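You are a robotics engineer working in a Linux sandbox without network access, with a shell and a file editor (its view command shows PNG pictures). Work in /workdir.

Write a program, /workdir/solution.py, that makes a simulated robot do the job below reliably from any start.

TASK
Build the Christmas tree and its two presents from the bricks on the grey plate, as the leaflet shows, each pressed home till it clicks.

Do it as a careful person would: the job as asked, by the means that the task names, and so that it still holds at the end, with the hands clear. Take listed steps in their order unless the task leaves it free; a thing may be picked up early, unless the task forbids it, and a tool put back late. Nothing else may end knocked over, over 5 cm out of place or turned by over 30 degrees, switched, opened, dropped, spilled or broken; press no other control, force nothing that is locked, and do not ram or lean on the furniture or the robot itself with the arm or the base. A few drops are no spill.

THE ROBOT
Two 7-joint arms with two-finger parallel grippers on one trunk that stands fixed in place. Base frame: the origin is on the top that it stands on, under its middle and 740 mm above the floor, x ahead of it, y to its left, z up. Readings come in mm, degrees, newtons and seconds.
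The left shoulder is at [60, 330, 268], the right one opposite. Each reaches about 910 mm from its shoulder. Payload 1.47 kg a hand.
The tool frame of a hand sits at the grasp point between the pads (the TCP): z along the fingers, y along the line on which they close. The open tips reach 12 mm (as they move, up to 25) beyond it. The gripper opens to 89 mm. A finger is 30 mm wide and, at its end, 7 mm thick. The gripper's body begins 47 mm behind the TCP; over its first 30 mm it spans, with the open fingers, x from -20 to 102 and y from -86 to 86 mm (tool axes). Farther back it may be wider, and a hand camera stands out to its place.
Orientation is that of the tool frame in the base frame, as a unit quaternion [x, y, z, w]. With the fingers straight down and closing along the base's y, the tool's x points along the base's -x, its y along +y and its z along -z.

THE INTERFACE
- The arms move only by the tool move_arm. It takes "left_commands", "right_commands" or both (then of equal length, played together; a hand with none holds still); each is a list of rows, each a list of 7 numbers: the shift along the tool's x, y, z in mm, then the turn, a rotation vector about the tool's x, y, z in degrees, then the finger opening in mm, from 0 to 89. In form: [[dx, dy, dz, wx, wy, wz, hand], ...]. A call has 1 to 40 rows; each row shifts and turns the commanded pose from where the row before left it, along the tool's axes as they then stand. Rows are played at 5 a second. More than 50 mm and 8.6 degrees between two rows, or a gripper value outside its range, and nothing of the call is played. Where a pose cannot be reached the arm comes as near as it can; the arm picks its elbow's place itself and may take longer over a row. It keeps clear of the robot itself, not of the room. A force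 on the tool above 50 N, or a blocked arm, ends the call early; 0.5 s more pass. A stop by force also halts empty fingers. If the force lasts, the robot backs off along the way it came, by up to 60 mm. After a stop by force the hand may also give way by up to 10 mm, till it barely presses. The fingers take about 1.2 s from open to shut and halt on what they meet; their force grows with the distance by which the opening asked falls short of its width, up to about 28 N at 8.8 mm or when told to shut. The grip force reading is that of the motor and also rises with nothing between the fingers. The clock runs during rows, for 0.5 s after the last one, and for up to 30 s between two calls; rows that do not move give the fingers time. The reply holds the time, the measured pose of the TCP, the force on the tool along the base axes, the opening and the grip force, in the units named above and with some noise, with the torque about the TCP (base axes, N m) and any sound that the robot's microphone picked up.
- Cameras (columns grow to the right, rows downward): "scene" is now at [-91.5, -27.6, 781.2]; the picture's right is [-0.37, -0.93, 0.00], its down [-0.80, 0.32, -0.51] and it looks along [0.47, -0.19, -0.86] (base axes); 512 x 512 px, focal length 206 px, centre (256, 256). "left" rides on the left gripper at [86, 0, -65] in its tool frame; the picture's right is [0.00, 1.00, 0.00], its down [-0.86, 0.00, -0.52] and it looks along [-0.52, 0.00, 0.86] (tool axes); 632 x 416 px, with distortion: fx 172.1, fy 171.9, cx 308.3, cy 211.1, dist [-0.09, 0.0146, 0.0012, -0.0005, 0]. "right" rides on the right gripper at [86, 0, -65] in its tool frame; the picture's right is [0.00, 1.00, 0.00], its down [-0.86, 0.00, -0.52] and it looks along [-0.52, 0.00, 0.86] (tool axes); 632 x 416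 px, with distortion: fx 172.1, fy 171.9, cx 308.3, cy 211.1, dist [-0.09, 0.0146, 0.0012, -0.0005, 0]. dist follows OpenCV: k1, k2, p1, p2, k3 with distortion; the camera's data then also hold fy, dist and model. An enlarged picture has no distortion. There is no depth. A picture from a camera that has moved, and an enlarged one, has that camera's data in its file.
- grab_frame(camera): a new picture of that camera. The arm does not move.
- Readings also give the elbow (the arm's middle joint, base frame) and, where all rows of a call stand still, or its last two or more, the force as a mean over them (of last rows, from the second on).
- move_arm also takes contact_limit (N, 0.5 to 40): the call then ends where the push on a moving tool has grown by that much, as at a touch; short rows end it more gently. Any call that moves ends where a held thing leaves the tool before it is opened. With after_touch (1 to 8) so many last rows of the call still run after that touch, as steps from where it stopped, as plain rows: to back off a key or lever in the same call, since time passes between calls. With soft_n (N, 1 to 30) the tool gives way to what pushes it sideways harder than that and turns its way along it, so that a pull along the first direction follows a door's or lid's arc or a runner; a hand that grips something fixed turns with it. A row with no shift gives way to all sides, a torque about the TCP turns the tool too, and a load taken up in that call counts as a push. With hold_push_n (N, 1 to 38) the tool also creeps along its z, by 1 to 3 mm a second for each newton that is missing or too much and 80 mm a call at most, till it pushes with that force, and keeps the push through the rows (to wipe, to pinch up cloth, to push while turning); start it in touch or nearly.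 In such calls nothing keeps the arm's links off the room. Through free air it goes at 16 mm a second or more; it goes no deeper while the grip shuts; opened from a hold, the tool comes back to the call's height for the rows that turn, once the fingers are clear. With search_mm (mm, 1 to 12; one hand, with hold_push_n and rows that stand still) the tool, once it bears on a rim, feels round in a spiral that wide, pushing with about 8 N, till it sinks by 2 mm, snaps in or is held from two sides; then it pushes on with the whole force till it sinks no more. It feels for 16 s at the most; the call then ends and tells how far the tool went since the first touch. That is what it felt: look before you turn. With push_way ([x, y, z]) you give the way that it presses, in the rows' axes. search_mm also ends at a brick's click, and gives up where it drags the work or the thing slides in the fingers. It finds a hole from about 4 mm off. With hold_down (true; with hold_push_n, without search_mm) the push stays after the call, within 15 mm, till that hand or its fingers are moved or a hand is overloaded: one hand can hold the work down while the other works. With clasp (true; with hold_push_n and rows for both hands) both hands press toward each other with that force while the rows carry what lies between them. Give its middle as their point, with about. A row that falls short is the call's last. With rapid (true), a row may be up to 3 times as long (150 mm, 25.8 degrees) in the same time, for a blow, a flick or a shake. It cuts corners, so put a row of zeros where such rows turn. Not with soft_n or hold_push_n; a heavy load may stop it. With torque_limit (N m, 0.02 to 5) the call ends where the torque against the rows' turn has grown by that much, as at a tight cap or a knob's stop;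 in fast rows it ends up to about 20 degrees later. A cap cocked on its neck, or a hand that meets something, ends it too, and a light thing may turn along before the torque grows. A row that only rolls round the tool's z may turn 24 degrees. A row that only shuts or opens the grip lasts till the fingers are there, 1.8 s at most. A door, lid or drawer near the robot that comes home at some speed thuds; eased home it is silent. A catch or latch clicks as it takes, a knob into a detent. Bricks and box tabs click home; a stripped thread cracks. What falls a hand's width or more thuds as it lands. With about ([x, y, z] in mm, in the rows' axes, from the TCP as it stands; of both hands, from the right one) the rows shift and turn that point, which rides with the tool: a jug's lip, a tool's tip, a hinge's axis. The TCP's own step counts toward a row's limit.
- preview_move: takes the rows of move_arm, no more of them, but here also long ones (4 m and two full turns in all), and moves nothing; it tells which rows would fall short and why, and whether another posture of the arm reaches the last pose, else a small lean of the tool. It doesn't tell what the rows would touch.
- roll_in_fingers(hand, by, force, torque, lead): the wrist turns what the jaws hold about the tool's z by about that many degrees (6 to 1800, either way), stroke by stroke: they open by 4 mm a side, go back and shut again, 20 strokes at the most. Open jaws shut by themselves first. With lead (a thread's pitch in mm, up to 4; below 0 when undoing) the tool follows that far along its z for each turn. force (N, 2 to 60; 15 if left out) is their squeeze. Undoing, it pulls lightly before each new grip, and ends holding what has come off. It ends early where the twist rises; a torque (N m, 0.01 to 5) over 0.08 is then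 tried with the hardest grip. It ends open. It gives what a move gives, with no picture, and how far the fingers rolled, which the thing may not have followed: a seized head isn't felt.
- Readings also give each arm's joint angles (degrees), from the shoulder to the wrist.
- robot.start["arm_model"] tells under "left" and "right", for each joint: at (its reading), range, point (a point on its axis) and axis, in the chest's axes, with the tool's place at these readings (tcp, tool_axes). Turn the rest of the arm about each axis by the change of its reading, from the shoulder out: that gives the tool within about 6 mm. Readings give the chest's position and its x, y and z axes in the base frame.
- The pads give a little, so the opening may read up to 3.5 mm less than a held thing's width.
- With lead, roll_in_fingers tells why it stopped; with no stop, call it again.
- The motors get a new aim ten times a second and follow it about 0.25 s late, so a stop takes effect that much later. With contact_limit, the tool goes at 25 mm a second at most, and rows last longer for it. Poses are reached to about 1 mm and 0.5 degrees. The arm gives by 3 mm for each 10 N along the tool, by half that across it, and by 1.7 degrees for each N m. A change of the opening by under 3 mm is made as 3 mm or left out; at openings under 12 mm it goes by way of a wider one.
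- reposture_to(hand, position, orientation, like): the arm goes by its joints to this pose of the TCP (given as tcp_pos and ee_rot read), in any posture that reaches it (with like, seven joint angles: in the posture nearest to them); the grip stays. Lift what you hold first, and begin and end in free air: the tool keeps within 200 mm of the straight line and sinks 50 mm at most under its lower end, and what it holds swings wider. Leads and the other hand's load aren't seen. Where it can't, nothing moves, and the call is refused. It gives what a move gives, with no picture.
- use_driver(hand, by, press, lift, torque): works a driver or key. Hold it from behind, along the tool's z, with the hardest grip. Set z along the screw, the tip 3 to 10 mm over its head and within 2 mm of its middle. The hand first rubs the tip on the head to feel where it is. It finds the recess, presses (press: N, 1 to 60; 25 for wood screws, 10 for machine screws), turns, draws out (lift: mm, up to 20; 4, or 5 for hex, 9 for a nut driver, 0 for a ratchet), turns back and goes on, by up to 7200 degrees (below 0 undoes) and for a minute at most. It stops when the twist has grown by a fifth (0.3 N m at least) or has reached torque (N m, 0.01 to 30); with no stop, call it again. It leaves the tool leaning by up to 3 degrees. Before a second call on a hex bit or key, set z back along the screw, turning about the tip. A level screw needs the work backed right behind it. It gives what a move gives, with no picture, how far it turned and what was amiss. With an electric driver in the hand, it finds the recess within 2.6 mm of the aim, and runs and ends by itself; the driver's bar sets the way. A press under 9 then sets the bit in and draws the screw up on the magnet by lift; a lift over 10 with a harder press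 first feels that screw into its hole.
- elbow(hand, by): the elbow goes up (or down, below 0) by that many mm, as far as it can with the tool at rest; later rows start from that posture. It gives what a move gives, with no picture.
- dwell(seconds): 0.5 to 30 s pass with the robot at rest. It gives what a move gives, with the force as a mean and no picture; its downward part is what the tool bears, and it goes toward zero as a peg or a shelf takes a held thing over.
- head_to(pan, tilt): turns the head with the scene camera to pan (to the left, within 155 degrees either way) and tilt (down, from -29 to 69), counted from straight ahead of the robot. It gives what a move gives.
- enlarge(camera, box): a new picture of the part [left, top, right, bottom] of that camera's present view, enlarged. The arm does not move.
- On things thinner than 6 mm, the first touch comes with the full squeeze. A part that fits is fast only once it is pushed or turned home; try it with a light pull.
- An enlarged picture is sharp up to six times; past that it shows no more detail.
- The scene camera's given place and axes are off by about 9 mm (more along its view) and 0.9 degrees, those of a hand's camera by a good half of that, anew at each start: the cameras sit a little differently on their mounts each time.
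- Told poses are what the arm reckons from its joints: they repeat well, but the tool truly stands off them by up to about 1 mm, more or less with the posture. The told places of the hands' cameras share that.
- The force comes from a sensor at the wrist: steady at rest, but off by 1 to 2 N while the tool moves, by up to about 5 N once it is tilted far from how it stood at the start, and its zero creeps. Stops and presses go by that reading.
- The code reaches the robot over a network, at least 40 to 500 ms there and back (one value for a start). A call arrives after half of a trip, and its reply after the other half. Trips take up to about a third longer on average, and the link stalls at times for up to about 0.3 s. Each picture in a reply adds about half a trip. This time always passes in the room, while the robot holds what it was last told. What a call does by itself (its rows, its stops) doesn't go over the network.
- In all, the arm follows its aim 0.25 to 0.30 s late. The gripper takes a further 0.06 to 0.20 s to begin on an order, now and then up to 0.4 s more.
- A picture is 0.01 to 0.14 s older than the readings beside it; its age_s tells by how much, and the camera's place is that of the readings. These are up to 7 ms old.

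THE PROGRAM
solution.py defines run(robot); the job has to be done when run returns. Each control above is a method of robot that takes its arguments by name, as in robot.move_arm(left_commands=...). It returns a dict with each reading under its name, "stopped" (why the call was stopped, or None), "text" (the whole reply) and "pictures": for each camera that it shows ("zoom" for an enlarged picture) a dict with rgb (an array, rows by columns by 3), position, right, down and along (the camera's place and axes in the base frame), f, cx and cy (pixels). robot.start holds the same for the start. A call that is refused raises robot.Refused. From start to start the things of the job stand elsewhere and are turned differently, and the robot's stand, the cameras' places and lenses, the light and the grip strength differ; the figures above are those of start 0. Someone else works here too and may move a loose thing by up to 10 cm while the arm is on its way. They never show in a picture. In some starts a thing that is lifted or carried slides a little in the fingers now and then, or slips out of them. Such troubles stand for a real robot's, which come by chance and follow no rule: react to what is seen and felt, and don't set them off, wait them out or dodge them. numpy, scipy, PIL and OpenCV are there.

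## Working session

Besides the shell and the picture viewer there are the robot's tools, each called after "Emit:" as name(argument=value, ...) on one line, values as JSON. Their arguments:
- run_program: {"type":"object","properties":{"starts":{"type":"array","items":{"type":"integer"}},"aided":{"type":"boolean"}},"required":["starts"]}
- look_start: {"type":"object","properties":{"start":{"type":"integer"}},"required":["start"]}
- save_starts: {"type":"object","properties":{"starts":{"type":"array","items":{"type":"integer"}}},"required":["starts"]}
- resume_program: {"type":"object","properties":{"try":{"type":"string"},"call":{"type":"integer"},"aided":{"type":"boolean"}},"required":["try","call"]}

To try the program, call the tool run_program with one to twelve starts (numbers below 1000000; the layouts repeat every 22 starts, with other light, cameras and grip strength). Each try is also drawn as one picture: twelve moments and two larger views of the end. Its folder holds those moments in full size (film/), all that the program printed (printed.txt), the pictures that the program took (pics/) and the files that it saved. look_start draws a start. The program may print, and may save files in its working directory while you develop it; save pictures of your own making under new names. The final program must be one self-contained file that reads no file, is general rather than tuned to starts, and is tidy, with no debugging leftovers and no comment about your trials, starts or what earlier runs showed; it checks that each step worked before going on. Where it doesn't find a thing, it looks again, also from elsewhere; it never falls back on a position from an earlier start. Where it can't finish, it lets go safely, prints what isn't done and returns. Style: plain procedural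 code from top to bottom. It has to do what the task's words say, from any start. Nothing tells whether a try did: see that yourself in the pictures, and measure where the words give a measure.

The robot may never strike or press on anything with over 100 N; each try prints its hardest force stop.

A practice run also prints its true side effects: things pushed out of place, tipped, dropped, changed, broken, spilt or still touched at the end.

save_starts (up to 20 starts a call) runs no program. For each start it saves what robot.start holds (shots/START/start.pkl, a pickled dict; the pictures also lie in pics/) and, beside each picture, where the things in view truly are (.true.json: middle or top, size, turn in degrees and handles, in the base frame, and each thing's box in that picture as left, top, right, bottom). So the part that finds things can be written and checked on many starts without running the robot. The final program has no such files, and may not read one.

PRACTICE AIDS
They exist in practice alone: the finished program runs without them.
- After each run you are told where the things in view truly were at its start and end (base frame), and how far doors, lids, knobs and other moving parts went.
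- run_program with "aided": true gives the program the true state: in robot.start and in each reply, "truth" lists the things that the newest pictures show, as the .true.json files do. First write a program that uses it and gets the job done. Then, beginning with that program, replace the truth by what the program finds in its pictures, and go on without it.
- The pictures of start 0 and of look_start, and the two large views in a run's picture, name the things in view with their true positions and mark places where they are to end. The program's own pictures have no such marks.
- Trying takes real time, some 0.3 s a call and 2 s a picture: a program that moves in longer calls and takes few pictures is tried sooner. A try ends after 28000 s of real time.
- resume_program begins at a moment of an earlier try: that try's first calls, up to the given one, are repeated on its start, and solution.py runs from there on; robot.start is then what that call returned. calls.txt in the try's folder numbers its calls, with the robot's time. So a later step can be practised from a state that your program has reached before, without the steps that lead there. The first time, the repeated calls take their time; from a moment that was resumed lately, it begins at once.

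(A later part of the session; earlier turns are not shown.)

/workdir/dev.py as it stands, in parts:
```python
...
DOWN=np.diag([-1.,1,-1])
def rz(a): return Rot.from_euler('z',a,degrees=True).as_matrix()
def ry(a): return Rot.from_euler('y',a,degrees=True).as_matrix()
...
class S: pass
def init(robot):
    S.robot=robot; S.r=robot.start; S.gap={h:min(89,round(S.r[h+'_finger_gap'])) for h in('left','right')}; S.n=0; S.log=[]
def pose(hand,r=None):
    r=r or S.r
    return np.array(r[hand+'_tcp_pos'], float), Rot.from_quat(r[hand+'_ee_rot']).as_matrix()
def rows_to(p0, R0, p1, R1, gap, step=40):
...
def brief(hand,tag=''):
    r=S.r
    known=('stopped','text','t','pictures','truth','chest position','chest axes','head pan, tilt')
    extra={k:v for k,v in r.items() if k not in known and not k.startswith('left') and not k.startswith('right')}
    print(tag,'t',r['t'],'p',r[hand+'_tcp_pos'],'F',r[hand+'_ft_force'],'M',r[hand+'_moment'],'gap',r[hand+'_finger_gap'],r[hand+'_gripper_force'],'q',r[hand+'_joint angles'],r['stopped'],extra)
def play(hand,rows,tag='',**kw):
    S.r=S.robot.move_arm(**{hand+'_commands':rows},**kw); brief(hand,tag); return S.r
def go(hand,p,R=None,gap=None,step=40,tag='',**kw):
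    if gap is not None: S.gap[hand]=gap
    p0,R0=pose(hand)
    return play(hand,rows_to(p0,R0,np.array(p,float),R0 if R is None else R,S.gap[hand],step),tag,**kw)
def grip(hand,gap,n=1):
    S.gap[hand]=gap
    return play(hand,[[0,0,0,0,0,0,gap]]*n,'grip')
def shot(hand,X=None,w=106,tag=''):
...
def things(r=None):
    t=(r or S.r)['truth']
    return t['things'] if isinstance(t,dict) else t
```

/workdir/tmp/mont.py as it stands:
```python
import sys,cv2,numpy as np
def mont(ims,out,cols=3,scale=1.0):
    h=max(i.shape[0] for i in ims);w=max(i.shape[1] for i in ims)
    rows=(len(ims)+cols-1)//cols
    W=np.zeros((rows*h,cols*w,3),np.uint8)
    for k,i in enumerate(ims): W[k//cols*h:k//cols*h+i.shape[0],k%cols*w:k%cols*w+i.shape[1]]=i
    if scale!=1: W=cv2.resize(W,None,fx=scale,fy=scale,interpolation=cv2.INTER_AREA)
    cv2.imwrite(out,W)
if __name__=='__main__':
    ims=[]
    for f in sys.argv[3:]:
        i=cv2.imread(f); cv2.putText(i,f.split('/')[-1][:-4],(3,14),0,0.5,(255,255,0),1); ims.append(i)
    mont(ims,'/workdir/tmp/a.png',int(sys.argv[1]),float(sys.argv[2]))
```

View /workdir/tmp/a.png

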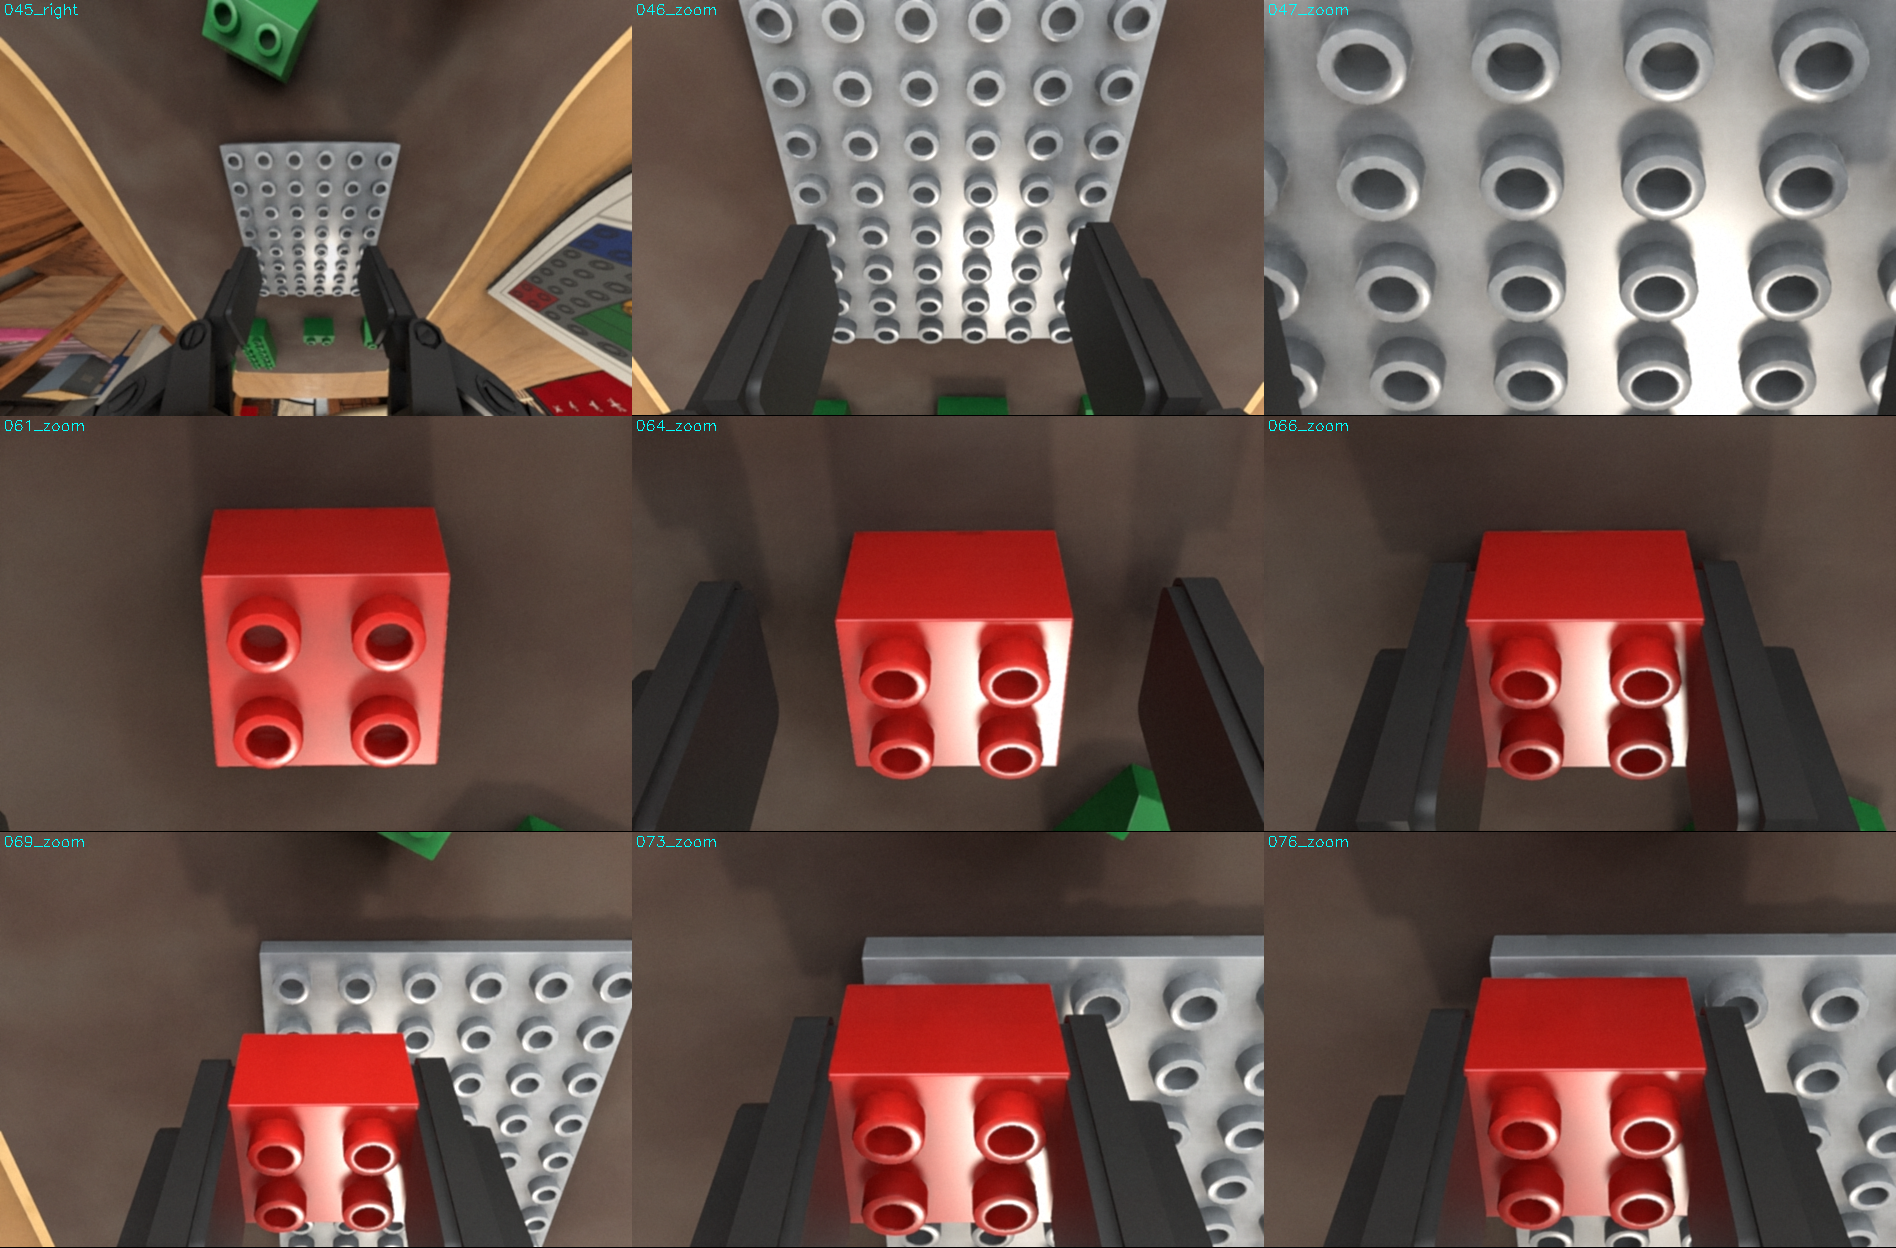

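```bash
cd /workdir; tail -12 runs/005_start7/calls.txt; cat > solution.py <<'EOF'
import sys; sys.path.insert(0,'/workdir')
from dev import *
def run(robot):
    init(robot)
    H='right'; S.gap[H]=0
    brief(H)
    r=play(H,[[0,0,0,0,0,0,0]]*10,hold_push_n=25,search_mm=3,tag='push'); print(r['text'])
    r=shot(H,[482-48,-206-32,25],w=160,tag='pushed')
    print([t for t in things(r) if 'red two-by-two' in t['name']])
    r=play(H,[[0,0,0,0,0,0,0]]*15,hold_push_n=38,tag='push')
    r=shot(H,[482-48,-206-32,25],w=160,tag='pushed')
    print([t for t in things(r) if 'red two-by-two' in t['name']])
    grip(H,50,2)
    go(H,[482-48,-206-32,100])
    shot(H,[482-48,-206-32,25],w=106,tag='done')
EOF
```

```text
57 64.4 s move_arm
58 65.8 s move_arm
59 65.8 s enlarge
60 65.9 s grab_frame
61 66.8 s move_arm
62 66.8 s enlarge
63 68.2 s move_arm
64 70.7 s move_arm
65 70.8 s enlarge
66 72.7 s move_arm
67 73.7 s move_arm
68 73.7 s enlarge
```

Emit:
resume_program(try="005_start7", call=63, aided=true)

```text
start 7: the program ran to its end; ended at 80 s after 7 calls; force stops 0; side effects: none; picture: runs/006_start7/film.png
truly, at the start (base frame, mm): grey base plate middle [482.0, -206.0, 15.0], turned 0.0 degrees; red two-by-four brick middle [217.0, -332.0, 22.0], turned -178.0 degrees; green two-by-six brick middle [649.0, -271.0, 22.0], turned 1.0 degrees; orange two-by-two brick middle [333.0, -134.0, 22.0], turned 176.0 degrees; green two-by-two sloped brick middle [369.0, -223.0, 22.0], turned 152.0 degrees; green two-by-two sloped brick middle [265.0, -133.0, 22.0], turned -178.0 degrees; green two-by-four brick middle [750.0, -346.0, 22.0], turned 164.0 degrees; green two-by-two sloped brick middle [615.0, -198.0, 22.0], turned -3.0 degrees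; green two-by-two sloped brick middle [613.0, -131.0, 22.0], turned -178.0 degrees; green two-by-two brick middle [171.0, -207.0, 22.0], turned 87.0 degrees; yellow round brick middle [121.0, -161.0, 12.0], turned 178.0 degrees; blue two-by-two brick middle [669.0, -339.0, 22.0], turned -64.0 degrees; red two-by-two brick middle [306.0, -267.0, 22.0], turned 93.0 degrees; brick tree leaflet middle [379.0, 119.0, 133.0], turned -8.0 degrees; brick board middle [480.0, -205.0, 5.0], turned 0.0 degrees
truly, at the end (base frame, mm): grey base plate middle [481.0, -205.0, 15.0], turned -1.0 degrees; red two-by-four brick middle [217.0, -332.0, 22.0], turned -178.0 degrees; green two-by-six brick middle [649.0, -271.0, 22.0], turned 1.0 degrees; orange two-by-two brick middle [334.0, -134.0, 22.0], turned 176.0 degrees; green two-by-two sloped brick middle [369.0, -223.0, 22.0], turned 152.0 degrees; green two-by-two sloped brick middle [265.0, -133.0, 22.0], turned -178.0 degrees; green two-by-four brick middle [750.0, -346.0, 22.0], turned 164.0 degrees; green two-by-two sloped brick middle [615.0, -198.0, 22.0], turned -3.0 degrees; green two-by-two sloped brick middle [613.0, -131.0, 22.0], turned -178.0 degrees; green two-by-two brick middle [171.0, -207.0, 22.0], turned 87.0 degrees; yellow round brick middle [121.0, -161.0, 12.0], turned 178.0 degrees; blue two-by-two brick middle [669.0, -339.0, 22.0], turned -64.0 degrees; red two-by-two brick middle [433.0, -237.0, 28.0], turned 89.0 degrees; brick board middle [480.0, -205.0, 5.0], turned 0.0 degrees; brick tree leaflet middle [379.0, 119.0, 133.0], turned -8.0 degrees
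], [0.0003, -0.0002, -1.0]], 'slides': [False, False, False, False, False, False, False], 'tcp': [427.9, -476.8, 46.9], 'tool_axes': [[-1.0, -0.0012, -0.0003], [-0.0012, 1.0, -0.0002], [0.0003, -0.0002, -1.0]]}}}
push t 72.9 p [432.7, -237.0, 46.3] F [-0.5, 0.1, 0.1] M [-0.02, 0.04, -0.01] gap 31.5 27.6 q [-86.3, -25.3, 103.5, 143.4, 42.1, 39.0, 163.7] stopped in row 10 (right hand): it sank and bears again, or is held from two sides; the commanded pose is now the measured one {'the right tool went since the first touch': [-1.2, 1.0, -4.5], 'heard': 'click', 'stopped in row 10 (right hand)': 'it sank and bears again, or is held from two sides; the commanded pose is now the measured one'}
t: 72.9
left_tcp_pos: [390.8, 299.6, 420.1]
left_ee_rot: [-0.002, 1.0, 0.001, 0.001]
left_ft_force: [0.1, 0.1, -0.1]
left_mean force: [0.06, 0.06, -0.06]
left_moment: [-0.01, 0.02, 0.01]
left_finger_gap: 88.8
left_gripper_force: 0.2
left_joint angles: [28.9, -26.7, -16.3, 109.3, -7.4, 96.3, -166.4]
left_elbow: [-9.1, 384.9, 552.1]
right_tcp_pos: [432.7, -237.0, 46.3]
right_ee_rot: [0.004, 1.0, 0.001, -0.007]
right_ft_force: [-0.5, 0.1, 0.1]
right_mean force: [-2.19, -0.51, 10.22]
right_moment: [-0.02, 0.04, -0.01]
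right_finger_gap: 31.5
right_gripper_force: 27.6
right_joint angles: [-86.3, -25.3, 103.5, 143.4, 42.1, 39.0, 163.7]
right_elbow: [101.9, -191.0, 527.9]
right joints allow a turn about the tool's z of: [20.0, -360.0]
the right tool went since the first touch: [-1.2, 1.0, -4.5]
chest position: [0.1, 0.1, 268.0]
chest axes: [[1.0, 0.0, 0.0], [0.0, 1.0, 0.0], [0.0, 0.0, 1.0]]
head pan, tilt: [-24.3, 56.8]
heard: click
stopped in row 10 (right hand): it sank and bears again, or is held from two sides; the commanded pose is now the measured one
[{'name': 'red two-by-two brick', 'centre': [433.0, -237.0, 28.0], 'size': [32.0, 32.0, 23.0], 'yaw': 89.0, 'tilt': 0, 'foot_top_z': [16.0, 40.0]}]
push t 76.5 p [433.7, -236.9, 45.2] F [-15.5, -2.1, 39.7] M [0.14, 0.28, 0.06] gap 31.5 27.5 q [-87.5, -25.3, 104.5, 143.2, 42.7, 39.0, 163.0] None {}
[{'name': 'red two-by-two brick', 'centre': [433.0, -237.0, 28.0], 'size': [32.0, 32.0, 23.0], 'yaw': 89.0, 'tilt': 0, 'foot_top_z': [16.0, 40.0]}]
grip t 79.0 p [433.6, -236.8, 45.3] F [0.1, 0.0, -0.1] M [0.0, 0.0, 0.01] gap 49.5 0.0 q [-87.3, -25.3, 104.2, 143.2, 42.8, 39.1, 162.9] None {}
 t 80.0 p [433.7, -237.7, 88.9] F [0.1, -0.1, -0.1] M [0.02, -0.01, -0.01] gap 49.5 0.1 q [-72.8, -28.1, 87.3, 142.4, 40.0, 47.2, 164.6] None {}
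```

```bash
cd /workdir; cat > kin.py <<'EOF'
import numpy as np
from scipy.spatial.transform import Rotation as Rot
PT=np.array([[0,0,0],[0,0,0],[0,0,293],[52.5,0,293],[-25,0,635.5],[-25,0,635.5],[-101,0,732.5],[-101,0,882.3]])
LO=np.array([-175,-116,-175,-3,-175,-95,-175.]);HI=np.array([175,118,175,181,175,178,175.])
def fk(hand,q):
    q=np.radians(np.atleast_2d(q)); s=-1 if hand=='left' else 1
    n=len(q); R=np.tile(np.eye(3),(n,1,1)); p=np.tile([60.,-330*s,268],(n,1)); P=[];A=[];Rs=[]
    for i in range(7):
        c,sn=np.cos(q[:,i]),np.sin(q[:,i]); J=np.zeros((n,3,3))
        if i%2==0:
            sn=sn*s; J[:,0,0]=c;J[:,1,1]=c;J[:,0,1]=-sn;J[:,1,0]=sn;J[:,2,2]=1; A.append(R[:,:,2]*s)
        else:
            J[:,0,0]=c;J[:,2,2]=c;J[:,0,2]=sn;J[:,2,0]=-sn;J[:,1,1]=1; A.append(R[:,:,1])
        P.append(p); R=R@J; Rs.append(R); p=p+R@(PT[i+1]-PT[i])
    return p,R*[-1,-1,1],np.stack(P,1),np.stack(A,1),np.stack(Rs,1)
def ik(hand,p,R,q0,it=60,w=np.array([1,1,.3,1,1,1,1.])):
    q=np.atleast_2d(np.array(q0,float)).copy()
    for k in range(it):
        pp,RR,P,A,_=fk(hand,q)
        e=np.hstack([(p-pp)/300,Rot.from_matrix(R@RR.transpose(0,2,1)).as_rotvec()])
        J=np.concatenate([np.cross(A,pp[:,None]-P)/300,A],2).transpose(0,2,1)*w
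        e=e/np.maximum(1,np.linalg.norm(e,axis=1,keepdims=True)/.4)
        dq=w*(J.transpose(0,2,1)@np.linalg.solve(J@J.transpose(0,2,1)+1e-3*np.eye(6),e[...,None]))[...,0]
        q=np.clip(q+np.degrees(dq),LO+2,HI-2)
    return q,np.linalg.norm(e,axis=1)*300
def seed(hand,p,R):
    s=-1 if hand=='left' else 1
    a=np.degrees(np.arctan2(p[1]+330*s,p[0]-60))
    j7=(a-np.degrees(np.arctan2(R[1,0],R[0,0]))+180+180)%360-180
    best=None
    qs=np.array([[a*s,10,0,120,0,50,j] for j in (-150,-90,-30,30,90,150)])
    q,e=ik(hand,np.array(p,float),R,qs)
    k=np.argmin(e+np.abs(q[:,2])*.01+np.abs(q[:,6])*.001)
    return q[k],e[k]
EOF
cat > solution.py <<'EOF'
import sys; sys.path.insert(0,'/workdir')
from dev import *
from kin import *
def rep(hand,p,R):
    q,e=seed(hand,np.array(p,float),R)
    t=S.r['t']
    try:
        S.r=S.robot.reposture_to(hand=hand,position=[float(v) for v in p],orientation=[float(v) for v in Rot.from_matrix(R).as_quat()],like=[float(v) for v in q])
    except S.robot.Refused as ex:
        print('refused',p,q,e,ex); return
    pp,RR=pose(hand); pf,Rf=fk(hand,S.r[hand+'_joint angles'])[:2]
    print('rep',p,'like',q,round(e,2),'got',S.r[hand+'_joint angles'],'err',pp-p,np.degrees(Rot.from_matrix(RR@R.T).as_rotvec()),'fk',pf[0]-pp,'dt',round(S.r['t']-t,1),S.r['stopped'])
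def run(robot):
    init(robot)
    H='right'
    p,R=pose('left')
    go('left',p+[0,0,100]); rep('left',[300,480,420],rz(90)@DOWN)
    print(S.r['text'])
    for p,yaw in (([450,-300,200],0),([450,-300,200],90),([450,-300,200],180),([450,-300,200],-90),([450,-300,100],-90),([452,-300,100],-90),([452,-300,90],-90),([650,-300,100],-90),([482,-206,100],90)):
        rep(H,p,rz(yaw)@DOWN)
    for k in range(3):
        S.r=robot.dwell(seconds=0.5); brief(H)
    for d in [(0,0,0),(0,0,0),(.3,0,0),(.3,0,0),(.3,0,0),(-.3,0,0),(-.3,0,0),(-.3,0,0),(0,.3,0),(0,.3,0),(0,.3,0),(0,-.3,0),(0,-.3,0),(0,-.3,0),(0,0,5),(0,0,5),(0,0,5),(0,0,-15),(0,0,15),(0,0,-15),(1,0,0),(-1,0,0),(0,1,0),(0,-1,0)]:
        play(H,[list(d)+[0,0,0,89]],str(d))
    play(H,[[0,0,20,0,0,0,89]]+[[0,0,0,0,0,0,89]]*5)
    play(H,[[0,0,-20,0,0,0,89]]+[[0,0,0,0,0,0,89]]*5)
    rep(H,[300,-480,420],rz(-90)@DOWN)
    robot.grab_frame(camera='scene')
    # near-base tests with the left arm
    rep('left',[350,50,420],rz(180)@DOWN)
    rep('left',[250,-150,300],rz(180)@DOWN)
    robot.grab_frame(camera='scene')
    rep('left',[220,-200,120],rz(180)@DOWN)
    robot.grab_frame(camera='scene')
    robot.enlarge(camera='scene',box=[200,170,400,370])
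    for gap in (89,50):
      for yaw in (180,135,90):
        for r in (140,120,110,100,90):
            p=np.array([60+r*.85,-330+r*.53,40]); p0,R0=pose('left')
            R=rz(yaw)@DOWN
            out=robot.preview_move(left_commands=rows_to(p0,R0,p+[0,0,60],R,gap)+rows_to(p+[0,0,60],R,p,R,gap))
            print(gap,yaw,r,out['text'])
EOF
```

```text
(no output)
```

Emit:
run_program(starts=[0], aided=true)

```text
start 0: the program ran to its end; ended at 101 s after 78 calls; force stops 0; side effects: none; picture: runs/007_start0/film.png
truly, at the start (base frame, mm): grey base plate middle [482.0, -206.0, 15.0], turned 0.0 degrees; red two-by-four brick middle [191.0, -154.0, 22.0], turned 75.0 degrees; green two-by-six brick middle [636.0, -318.0, 22.0], turned -4.0 degrees; orange two-by-two brick middle [333.0, -134.0, 22.0], turned 176.0 degrees; green two-by-two sloped brick middle [326.0, -202.0, 22.0], turned -54.0 degrees; green two-by-two sloped brick middle [265.0, -133.0, 22.0], turned -178.0 degrees; green two-by-four brick middle [699.0, -202.0, 22.0], turned -2.0 degrees; green two-by-two sloped brick middle [615.0, -198.0, 22.0], turned -3.0 degrees; green two-by-two sloped brick middle [613.0, -131.0, 22.0], turned -178.0 degrees; green two-by-two brick middle [102.0, -122.0, 12.0], turned -70.0 degrees; yellow round brick middle [216.0, -334.0, 22.0], turned -159.0 degrees; blue two-by-two brick middle [782.0, -297.0, 22.0], turned 117.0 degrees; red two-by-two brick middle [380.0, -260.0, 22.0], turned 101.0 degrees; brick tree leaflet middle [535.0, 104.0, 133.0], turned 11.0 degrees; brick board middle [480.0, -205.0, 5.0], turned 0.0 degrees
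truly, at the end (base frame, mm): grey base plate middle [482.0, -206.0, 15.0], turned 0.0 degrees; red two-by-four brick middle [191.0, -154.0, 22.0], turned 75.0 degrees; green two-by-six brick middle [636.0, -318.0, 22.0], turned -4.0 degrees; orange two-by-two brick middle [333.0, -134.0, 22.0], turned 176.0 degrees; green two-by-two sloped brick middle [326.0, -202.0, 22.0], turned -54.0 degrees; green two-by-two sloped brick middle [265.0, -133.0, 22.0], turned -178.0 degrees; green two-by-four brick middle [699.0, -202.0, 22.0], turned -2.0 degrees; green two-by-two sloped brick middle [615.0, -198.0, 22.0], turned -3.0 degrees; green two-by-two sloped brick middle [613.0, -131.0, 22.0], turned -178.0 degrees; green two-by-two brick middle [102.0, -122.0, 12.0], turned -70.0 degrees; yellow round brick middle [216.0, -334.0, 22.0], turned -159.0 degrees; blue two-by-two brick middle [782.0, -297.0, 22.0], turned 117.0 degrees; red two-by-two brick middle [380.0, -260.0, 22.0], turned 101.0 degrees; brick board middle [480.0, -205.0, 5.0], turned 0.0 degrees; brick tree leaflet middle [535.0, 104.0, 133.0], turned 11.0 degrees
: the arm would meet the other arm; short by 33.0 mm and 0.0 degrees; no clear posture reaches the last pose from here)
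50 180 100 left hand would fall short: row 1, 2, 3 (row 1: the arm would meet the other arm; short by 8.0 mm and 0.0 degrees; no clear posture reaches the last pose from here)
50 180 90 left hand would fall short: row 1, 2, 3 (row 1: the arm would meet the other arm; short by 11.0 mm and 0.0 degrees; no clear posture reaches the last pose from here)
50 135 140 left hand would fall short: row 4, 5, 6 (row 4: the arm would meet the other arm; short by 4.0 mm and 2.0 degrees; no clear posture reaches the last pose from here; it does with the tool turned by [-11.0, 11.0, 0.0] degrees about the base axes)
50 135 120 left hand would fall short: row 3, 4, 5, 6 (row 3: the arm would meet the other arm; short by 4.0 mm and 2.0 degrees; no clear posture reaches the last pose from here)
50 135 110 left hand would fall short: row 3, 4, 5, 6 (row 3: the arm would meet the other arm; short by 9.0 mm and 4.0 degrees; no clear posture reaches the last pose from here)
50 135 100 left hand would fall short: row 3, 4, 5, 6 (row 3: the arm would meet the other arm; short by 16.0 mm and 7.0 degrees; no clear posture reaches the last pose from here)
50 135 90 left hand would fall short: row 2, 3, 4, 5, 6 (row 2: the arm would meet the other arm; short by 4.0 mm and 1.0 degrees; no clear posture reaches the last pose from here)
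50 90 140 left hand would fall short: row 7, 8, 9, 10, 11, 12, 13, 14 (row 7: the arm would meet the other arm; short by 6.0 mm and 8.0 degrees; no clear posture reaches the last pose from here; it does with the tool turned by [-15.0, 0.0, 0.0] degrees about the base axes)
50 90 120 left hand would fall short: row 6, 7, 8, 9, 10, 11, 12, 13, 14 (row 6: the arm would meet the other arm; short by 8.0 mm and 8.0 degrees; no clear posture reaches the last pose from here)
50 90 110 left hand would fall short: row 5, 6, 7, 8, 9, 10, 11, 12 (row 5: the arm would meet the other arm; short by 5.0 mm and 5.0 degrees; no clear posture reaches the last pose from here)
50 90 100 left hand would fall short: row 5, 6, 7, 8, 9, 10, 11, 12 (row 5: the arm would meet the other arm; short by 9.0 mm and 8.0 degrees; no clear posture reaches the last pose from here)
50 90 90 left hand would fall short: row 4, 5, 6, 7, 8, 9, 10, 11, 12 (row 4: the arm would meet the other arm; short by 3.0 mm and 2.0 degrees; no clear posture reaches the last pose from here)
```

```bash
cd /workdir; cut -c1-260 runs/007_start0/printed.txt | grep -v '^left_\|^right_\|^chest' | head -100; cd runs/007_start0/pics;  python3 /workdir/tmp/mont.py 4 1 0[1-9]*scene.png *zoom.png
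```

```text
 t 1.4 p [388.9, -38.1, 418.8] F [0.1, -0.1, -0.1] M [0.01, 0.02, 0.0] gap 88.7 0.1 q [42.8, 6.6, 5.9, 77.4, -0.6, 96.2, -131.3] None {}
rep [300, 480, 420] like [ -32.6   -34.04    0.36  115.66    0.21   98.39 -122.27] 0.0 got [-32.3, -34.3, 0.2, 115.8, 0.0, 98.3, -121.9] err [-0.8  0.1 -0.1] [ 0.08 -0.08  0.16] fk [ 0.1  -0.14  0.47] dt 2.8 None
t: 4.2
head pan, tilt: [-21.9, 59.4]
rep [450, -300, 200] like [   6.79  -13.14   -2.27  135.59   -0.61   57.54 -173.  ] 11.02 got [10.1, -13.1, -5.5, 135.4, -1.3, 57.7, -174.4] err [0.3 0.  0.3] [ 0.11  0.11 -0.11] fk [0.15 0.04 0.24] dt 7.6 None
rep [450, -300, 200] like [  4.46 -13.13  -0.06 135.59  -0.02  57.53  94.41] 0.0 got [1.3, -13.2, 2.9, 135.6, 0.9, 57.5, 93.6] err [-0.2 -0.3  0.1] [ 0.16 -0.    0.  ] fk [0.39 0.28 0.27] dt 6.4 None
rep [450, -300, 200] like [  4.43 -13.13  -0.03 135.59  -0.01  57.53   4.41] 0.0 got [5.5, -13.1, -1.1, 135.5, -0.3, 57.6, 4.7] err [-0.1  0.  -0.1] [0.   0.11 0.  ] fk [ 0.41 -0.36  0.47] dt 2.9 None
rep [450, -300, 200] like [  4.41 -13.13  -0.01 135.59  -0.    57.53 -85.6 ] 0.0 got [6.4, -13.2, -1.9, 135.7, -0.5, 57.4, -85.3] err [-0.2 -0.1 -0.4] [ 0.08 -0.08  0.08] fk [0.18 0.19 0.27] dt 3.0 None
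rep [450, -300, 100] like [  4.46  -2.71  -0.06 143.5   -0.    39.22 -85.6 ] 0.0 got [6.5, -2.6, -2.1, 143.5, -0.2, 39.2, -85.5] err [ 0.  -0.4 -0.8] [-0.08  0.08 -0.  ] fk [-0.28  0.34  0.02] dt 1.5 None
rep [452, -300, 100] like [  4.44  -2.36  -0.06 143.1   -0.    39.27 -85.62] 0.0 got [6.5, -2.4, -2.1, 143.2, -0.2, 39.1, -85.4] err [-0.2  0.3 -0.3] [ 0.   -0.16 -0.  ] fk [ 0.19 -0.21  0.13] dt 1.2 None
rep [452, -300, 90] like [  4.44  -0.96  -0.06 143.57  -0.    37.39 -85.62] 0.0 got [6.5, -0.9, -2.1, 143.6, -0.1, 37.3, -85.5] err [ 0.6  0.1 -0.2] [ 0.   -0.16 -0.  ] fk [-0.66  0.01 -0.3 ] dt 1.2 None
rep [650, -300, 100] like [  2.94  30.85  -0.04  96.44   0.03  52.71 -87.11] 0.0 got [4.3, 30.9, -1.6, 96.4, 1.0, 52.8, -87.7] err [ 0.1  0.3 -0.1] [-0.    0.16 -0.  ] fk [-0.34  0.07 -0.18] dt 2.1 None
rep [482, -206, 100] like [ 16.6    5.57  -0.22 133.44   0.03  40.99 106.35] 0.0 got [20.9, 5.6, -4.5, 133.4, 0.4, 41.1, 106.2] err [0.  0.1 0. ] [-0.16  0.   -0.16] fk [-0.12 -0.34  0.04] dt 5.0 None
 t 36.5 p [482.1, -205.9, 100.0] F [-0.1, -0.1, 0.0] M [0.01, -0.01, 0.01] gap 88.7 0.1 q [20.9, 5.7, -4.5, 133.3, 0.4, 41.1, 106.1] None {}
 t 38.0 p [482.1, -205.9, 100.0] F [-0.1, 0.0, 0.0] M [0.0, -0.02, 0.0] gap 88.7 0.0 q [20.9, 5.7, -4.5, 133.3, 0.4, 41.1, 106.1] None {}
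 t 39.4 p [482.1, -205.9, 100.0] F [-0.1, 0.0, 0.0] M [0.0, -0.01, 0.0] gap 88.7 0.0 q [20.9, 5.7, -4.5, 133.3, 0.4, 41.1, 106.1] None {}
(0, 0, 0) t 40.5 p [482.1, -205.9, 100.0] F [-0.1, -0.1, 0.0] M [0.01, -0.02, 0.01] gap 88.7 0.0 q [20.9, 5.7, -4.5, 133.3, 0.4, 41.1, 106.1] None {}
(0, 0, 0) t 41.7 p [482.1, -205.9, 100.0] F [-0.2, 0.0, 0.0] M [-0.01, -0.02, 0.0] gap 88.7 0.1 q [20.9, 5.7, -4.5, 133.3, 0.4, 41.1, 106.1] None {}
(0.3, 0, 0) t 42.9 p [482.1, -205.9, 100.0] F [-0.1, -0.1, -0.1] M [0.01, -0.02, 0.01] gap 88.7 0.1 q [20.9, 5.7, -4.5, 133.3, 0.4, 41.1, 106.1] None {}
(0.3, 0, 0) t 44.0 p [481.9, -207.0, 100.0] F [-0.1, 0.0, -0.1] M [0.0, -0.01, 0.0] gap 88.7 0.0 q [20.8, 5.6, -4.5, 133.4, 0.4, 41.1, 106.0] None {}
(0.3, 0, 0) t 45.2 p [481.9, -206.9, 100.1] F [-0.1, 0.1, -0.2] M [-0.01, -0.02, 0.0] gap 88.7 0.1 q [20.8, 5.6, -4.5, 133.4, 0.4, 41.1, 106.0] None {}
(-0.3, 0, 0) t 46.4 p [481.9, -206.9, 100.1] F [-0.1, -0.1, -0.1] M [0.01, -0.02, 0.0] gap 88.7 0.1 q [20.8, 5.6, -4.5, 133.4, 0.4, 41.1, 106.0] None {}
(-0.3, 0, 0) t 47.6 p [482.2, -205.8, 100.1] F [-0.3, -0.1, -0.2] M [0.01, -0.04, 0.0] gap 88.7 0.0 q [20.9, 5.7, -4.4, 133.3, 0.4, 41.1, 106.1] None {}
(-0.3, 0, 0) t 48.7 p [482.2, -205.9, 100.1] F [-0.2, -0.2, -0.1] M [0.03, -0.04, 0.0] gap 88.7 0.0 q [20.9, 5.7, -4.5, 133.3, 0.4, 41.1, 106.1] None {}
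(0, 0.3, 0) t 49.9 p [482.2, -205.9, 100.1] F [-0.2, -0.1, -0.2] M [0.02, -0.03, 0.0] gap 88.7 0.0 q [20.9, 5.7, -4.5, 133.3, 0.4, 41.1, 106.1] None {}
(0, 0.3, 0) t 51.1 p [481.3, -205.4, 100.0] F [-0.2, -0.3, -0.1] M [0.04, -0.03, 0.0] gap 88.7 0.0 q [20.9, 5.6, -4.4, 133.5, 0.4, 41.1, 106.2] None {}
(0, 0.3, 0) t 52.2 p [481.4, -205.5, 100.0] F [0.0, -0.1, -0.2] M [0.01, 0.0, 0.0] gap 88.7 0.0 q [20.9, 5.6, -4.4, 133.5, 0.4, 41.1, 106.2] None {}
(0, -0.3, 0) t 53.4 p [481.4, -205.5, 100.0] F [-0.2, -0.1, -0.3] M [0.01, -0.04, 0.0] gap 88.7 0.2 q [20.9, 5.6, -4.4, 133.5, 0.4, 41.1, 106.2] None {}
(0, -0.3, 0) t 54.5 p [481.4, -205.5, 100.0] F [-0.1, -0.2, -0.3] M [0.03, -0.02, 0.0] gap 88.7 0.1 q [20.9, 5.6, -4.4, 133.5, 0.4, 41.1, 106.2] None {}
(0, -0.3, 0) t 55.7 p [482.5, -206.1, 99.9] F [-0.3, -0.2, -0.2] M [0.03, -0.04, 0.0] gap 88.7 0.0 q [20.9, 5.7, -4.5, 133.3, 0.4, 41.1, 106.1] None {}
(0, 0, 5) t 56.8 p [482.3, -206.0, 95.4] F [-0.2, -0.2, -0.2] M [0.01, -0.03, 0.0] gap 88.7 0.0 q [20.8, 6.3, -4.4, 133.5, 0.5, 40.4, 106.1] None {}
(0, 0, 5) t 58.0 p [481.5, -205.4, 89.9] F [-0.1, -0.2, -0.2] M [0.02, -0.02, 0.0] gap 88.7 0.1 q [20.9, 6.9, -4.4, 133.8, 0.6, 39.4, 106.1] None {}
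(0, 0, 5) t 59.1 p [481.9, -205.4, 84.8] F [-0.4, 0.0, -0.2] M [0.0, -0.06, 0.0] gap 88.7 0.0 q [20.8, 7.6, -4.3, 133.9, 0.7, 38.6, 106.0] None {}
(0, 0, -15) t 60.3 p [482.2, -206.2, 100.4] F [-0.1, -0.1, -0.5] M [0.01, -0.01, 0.0] gap 88.7 0.0 q [20.8, 5.6, -4.4, 133.4, 0.4, 41.1, 106.1] None {}
(0, 0, 15) t 61.5 p [481.8, -205.6, 85.3] F [-0.3, 0.0, -0.4] M [-0.01, -0.05, 0.0] gap 88.7 0.0 q [20.8, 7.5, -4.3, 133.9, 0.7, 38.7, 106.0] None {}
(0, 0, -15) t 62.6 p [482.1, -205.8, 100.0] F [-0.2, 0.1, -0.4] M [-0.02, -0.03, 0.0] gap 88.7 0.1 q [20.8, 5.6, -4.4, 133.4, 0.4, 41.1, 106.2] None {}
(1, 0, 0) t 63.8 p [481.7, -206.9, 100.2] F [-0.1, 0.0, -0.4] M [-0.01, -0.03, 0.0] gap 88.7 0.0 q [20.7, 5.6, -4.4, 133.5, 0.4, 41.1, 106.0] None {}
(-1, 0, 0) t 65.0 p [482.3, -205.8, 99.9] F [-0.3, 0.0, -0.5] M [-0.01, -0.05, 0.0] gap 88.7 0.0 q [20.8, 5.7, -4.3, 133.3, 0.4, 41.1, 106.1] None {}
(0, 1, 0) t 66.2 p [481.1, -205.4, 100.0] F [-0.4, 0.0, -0.3] M [0.0, -0.06, 0.0] gap 88.7 0.1 q [20.8, 5.5, -4.3, 133.5, 0.4, 41.1, 106.2] None {}
(0, -1, 0) t 67.3 p [482.3, -206.2, 100.0] F [-0.5, 0.0, -0.3] M [0.0, -0.07, 0.0] gap 88.7 0.0 q [20.8, 5.7, -4.4, 133.3, 0.4, 41.1, 106.1] None {}
 t 69.5 p [482.0, -206.3, 79.9] F [0.0, -0.1, -0.2] M [0.02, 0.0, 0.0] gap 88.7 0.0 q [20.7, 8.2, -4.3, 134.2, 0.7, 37.7, 105.9] None {}
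 t 71.7 p [481.7, -205.3, 100.2] F [-0.2, 0.0, -0.2] M [-0.01, -0.04, 0.0] gap 88.7 0.0 q [20.8, 5.6, -4.3, 133.4, 0.4, 41.1, 106.2] None {}
rep [300, -480, 420] like [ -32.6   -34.04    0.36  115.66    0.21   98.39 -122.27] 0.0 got [-32.5, -34.1, 0.3, 115.7, 0.2, 98.3, -122.3] err [-0.1 -0.2  0.4] [ 0.   -0.16 -0.  ] fk [ 0.27  0.24 -0.31] dt 5.6 None
rep [350, 50, 420] like [ 43.97 -11.92   0.02  97.9    0.01  94.01  43.99] 0.0 got [44.3, -11.9, -0.1, 97.9, -0.2, 94.1, 44.4] err [-0.6 -0.4  0.2] [ 0.11 -0.11  0.11] fk [-0.    0.25 -0.4 ] dt 5.0 None
rep [250, -150, 300] like [68.2   7.26  0.22 96.34 -0.03 76.4  68.43] 0.0 got [65.6, 7.5, 3.2, 96.1, -0.7, 76.7, 69.0] err [-0.6 -0.4 -0.1] [ 0.34 -0.11  0.11] fk [ 0.22  0.37 -0.56] dt 1.9 None
rep [220, -200, 120] like [ 73.    22.56   0.23 105.77  -0.11  51.67  73.28] 0.0 got [71.7, 22.6, 1.7, 105.6, -0.8, 51.9, 73.9] err [-0.6 -0.2  0.4] [0.11 0.11 0.11] fk [ 0.37 -0.    0.18] dt 2.4 None
89 180 140 left hand would fall short: row 2 (row 2: the arm would meet the other arm; short by 34.0 mm and 0.0 degrees; no clear posture reaches the last pose from here; it does with the tool turned by [-15.0, 0.0, 0.0] degrees about the base axes)
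89 180 120 left hand would fall short: row 2, 3 (row 2: the arm would meet the other arm; short by 29.0 mm and 0.0 degrees; no clear posture reaches the last pose from here; it does with the tool turned by [-11.0, 11.0, 0.0] degrees about the base axes)
89 180 110 left hand would fall short: row 2, 3 (row 2: the arm would meet the other arm; short by 33.0 mm and 0.0 degrees; no clear posture reaches the last pose from here)
89 180 100 left hand would fall short: row 1, 2, 3 (row 1: the arm would meet the other arm; short by 8.0 mm and 0.0 degrees; no clear posture reaches the last pose from here)
89 180 90 left hand would fall short: row 1, 2, 3 (row 1: the arm would meet the other arm; short by 11.0 mm and 0.0 degrees; no clear posture reaches the last pose from here)
89 135 140 left hand would fall short: row 4, 5, 6 (row 4: the arm would meet the other arm; short by 4.0 mm and 2.0 degrees; no clear posture reaches the last pose from here; it does with the tool turned by [-11.0, 11.0, 0.0] degrees about the base axes)
89 135 120 left hand would fall short: row 3, 4, 5, 6 (row 3: the arm would meet the other arm; short by 4.0 mm and 2.0 degrees; no clear posture reaches the last pose from here)
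89 135 110 left hand would fall short: row 3, 4, 5, 6 (row 3: the arm would meet the other arm; short by 9.0 mm and 4.0 degrees; no clear posture reaches the last pose from here)
89 135 100 left hand would fall short: row 3, 4, 5, 6 (row 3: the arm would meet the other arm; short by 16.0 mm and 7.0 degrees; no clear posture reaches the last pose from here)
89 135 90 left hand would fall short: row 2, 3, 4, 5, 6 (row 2: the arm would meet the other arm; short by 4.0 mm and 1.0 degrees; no clear posture reaches the last pose from here)
89 90 140 left hand would fall short: row 7, 8, 9, 10, 11, 12, 13, 14 (row 7: the arm would meet the other arm; short by 6.0 mm and 8.0 degrees; no clear posture reaches the last pose from here; it does with the tool turned by [-15.0, 0.0, 0.0] degrees about t
89 90 120 left hand would fall short: row 6, 7, 8, 9, 10, 11, 12, 13, 14 (row 6: the arm would meet the other arm; short by 8.0 mm and 8.0 degrees; no clear posture reaches the last pose from here)
89 90 110 left hand would fall short: row 5, 6, 7, 8, 9, 10, 11, 12 (row 5: the arm would meet the other arm; short by 5.0 mm and 5.0 degrees; no clear posture reaches the last pose from here)
89 90 100 left hand would fall short: row 5, 6, 7, 8, 9, 10, 11, 12 (row 5: the arm would meet the other arm; short by 9.0 mm and 8.0 degrees; no clear posture reaches the last pose from here)
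89 90 90 left hand would fall short: row 4, 5, 6, 7, 8, 9, 10, 11, 12 (row 4: the arm would meet the other arm; short by 3.0 mm and 2.0 degrees; no clear posture reaches the last pose from here)
50 180 140 left hand would fall short: row 2 (row 2: the arm would meet the other arm; short by 34.0 mm and 0.0 degrees; no clear posture reaches the last pose from here; it does with the tool turned by [-15.0, 0.0, 0.0] degrees about the base axes)
50 180 120 left hand would fall short: row 2, 3 (row 2: the arm would meet the other arm; short by 29.0 mm and 0.0 degrees; no clear posture reaches the last pose from here; it does with the tool turned by [-11.0, 11.0, 0.0] degrees about the base axes)
50 180 110 left hand would fall short: row 2, 3 (row 2: the arm would meet the other arm; short by 33.0 mm and 0.0 degrees; no clear posture reaches the last pose from here)
50 180 100 left hand would fall short: row 1, 2, 3 (row 1: the arm would meet the other arm; short by 8.0 mm and 0.0 degrees; no clear posture reaches the last pose from here)
50 180 90 left hand would fall short: row 1, 2, 3 (row 1: the arm would meet the other arm; short by 11.0 mm and 0.0 degrees; no clear posture reaches the last pose from here)
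50 135 140 left hand would fall short: row 4, 5, 6 (row 4: the arm would meet the other arm; short by 4.0 mm and 2.0 degrees; no clear posture reaches the last pose from here; it does with the tool turned by [-11.0, 11.0, 0.0] degrees about the base axes)
50 135 120 left hand would fall short: row 3, 4, 5, 6 (row 3: the arm would meet the other arm; short by 4.0 mm and 2.0 degrees; no clear posture reaches the last pose from here)
50 135 110 left hand would fall short: row 3, 4, 5, 6 (row 3: the arm would meet the other arm; short by 9.0 mm and 4.0 degrees; no clear posture reaches the last pose from here)
50 135 100 left hand would fall short: row 3, 4, 5, 6 (row 3: the arm would meet the other arm; short by 16.0 mm and 7.0 degrees; no clear posture reaches the last pose from here)
50 135 90 left hand would fall short: row 2, 3, 4, 5, 6 (row 2: the arm would meet the other arm; short by 4.0 mm and 1.0 degrees; no clear posture reaches the last pose from here)
50 90 140 left hand would fall short: row 7, 8, 9, 10, 11, 12, 13, 14 (row 7: the arm would meet the other arm; short by 6.0 mm and 8.0 degrees; no clear posture reaches the last pose from here; it does with the tool turned by [-15.0, 0.0, 0.0] degrees about t
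50 90 120 left hand would fall short: row 6, 7, 8, 9, 10, 11, 12, 13, 14 (row 6: the arm would meet the other arm; short by 8.0 mm and 8.0 degrees; no clear posture reaches the last pose from here)
50 90 110 left hand would fall short: row 5, 6, 7, 8, 9, 10, 11, 12 (row 5: the arm would meet the other arm; short by 5.0 mm and 5.0 degrees; no clear posture reaches the last pose from here)
50 90 100 left hand would fall short: row 5, 6, 7, 8, 9, 10, 11, 12 (row 5: the arm would meet the other arm; short by 9.0 mm and 8.0 degrees; no clear posture reaches the last pose from here)
50 90 90 left hand would fall short: row 4, 5, 6, 7, 8, 9, 10, 11, 12 (row 4: the arm would meet the other arm; short by 3.0 mm and 2.0 degrees; no clear posture reaches the last pose from here)
```

View /workdir/tmp/a.png

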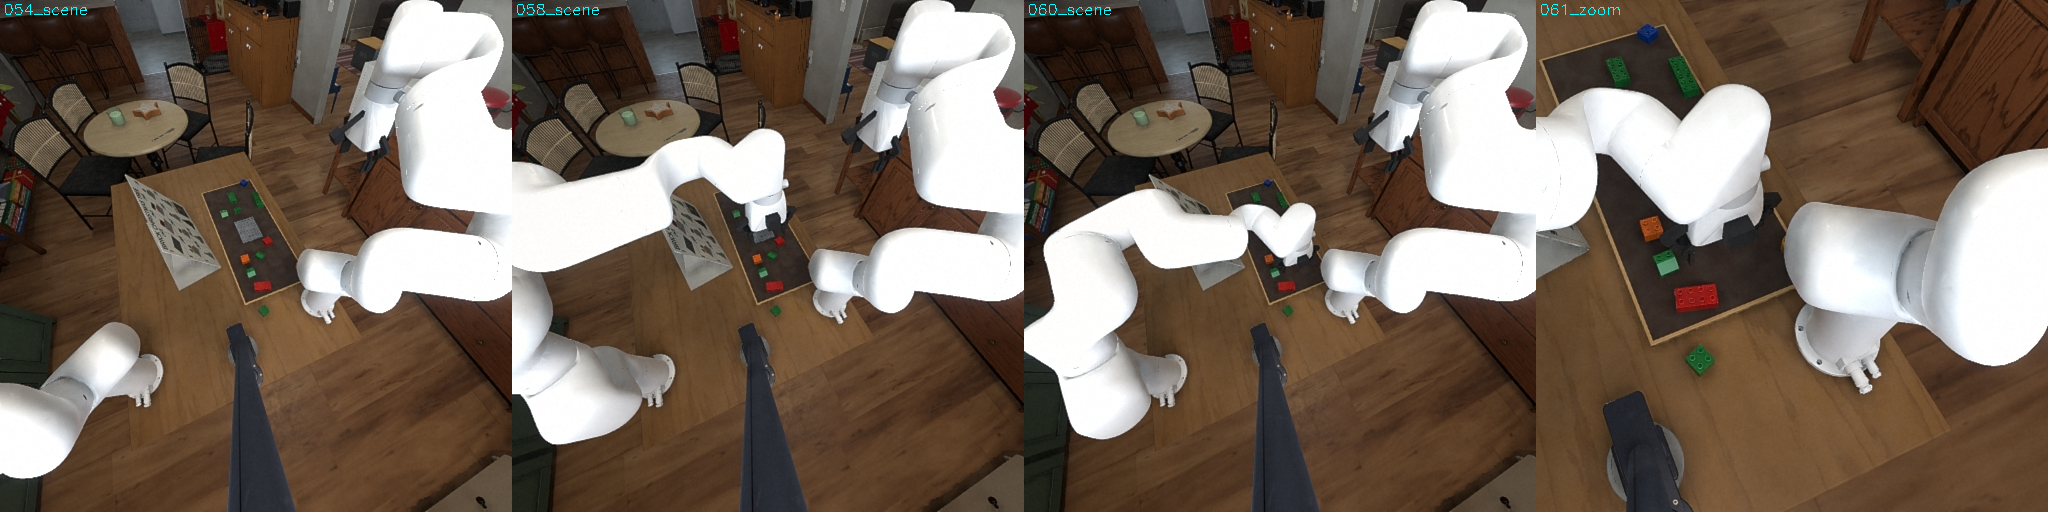

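```bash
cd /workdir; cat >> dev.py <<'EOF'
from kin import *
def rep(hand,p,R,q=None,quiet=False):
    e=0
    if q is None: q,e=seed(hand,np.array(p,float),R)
    t=S.r['t']
    try:
        S.r=S.robot.reposture_to(hand=hand,position=[float(v) for v in p],orientation=[float(v) for v in Rot.from_matrix(R).as_quat()],like=[float(v) for v in q])
    except S.robot.Refused as ex:
        print('refused',p,q,e,ex); return False
    if not quiet: print('rep',p,'like',q,round(e,2),'got',S.r[hand+'_joint angles'],'dt',round(S.r['t']-t,1),S.r['stopped'])
    return True
EOF
cat > solution.py <<'EOF'
import sys; sys.path.insert(0,'/workdir')
from dev import *
def ok(hand,p,R,gap=50):
    p0,R0=pose(hand)
    row=[float(v) for v in list(R0.T@(p-p0))+list(Rot.from_matrix(R0.T@R).as_rotvec(degrees=True))+[gap]]
    t=S.robot.preview_move(**{hand+'_commands':[row]})['text']
    return 'no clear' not in t and 'no posture' not in t,t
def scan(hand,az,pitch,cam,lo=60,hi=260):
    d=np.array([np.cos(np.radians(az)),np.sin(np.radians(az)),0])
    R=rz(az)@ry(pitch)@rz(180+cam)@DOWN
    txt=[None,None]
    for k in range(5):
        r=(lo+hi)/2
        p=np.array([60,-330,16])+d*r-R[:,2]*24+[0,0,15*abs(np.sin(np.radians(pitch)))]
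        g,t=ok(hand,p,R); txt[g]=t
        if g: hi=r
        else: lo=r
    print(hand,'az',az,'pitch',pitch,'cam',cam,'rmin',hi,'|',(txt[0] or '')[24:130],'|',(txt[1] or '')[:200])
def run(robot):
    init(robot)
    for cam in (0,90,180):
        for pitch in (0,15,30): scan('left',35,pitch,cam)
    scan('left',35,45,180); scan('left',0,25,0); scan('left',70,25,0)
    rep('left',[350,50,420],rz(180)@DOWN); rep('left',[300,480,420],rz(90)@DOWN)
    rep('right',[400,-250,200],rz(180)@DOWN)
    for cam in (0,90,180):
        for pitch in (0,15,30,45): scan('right',35,pitch,cam,60,380)
EOF
grep -n reposture runs/007_start0/calls.txt | tail -4
```

```text
41:41 77.3 s reposture_to
43:43 82.3 s reposture_to
44:44 84.2 s reposture_to
46:46 86.6 s reposture_to
```

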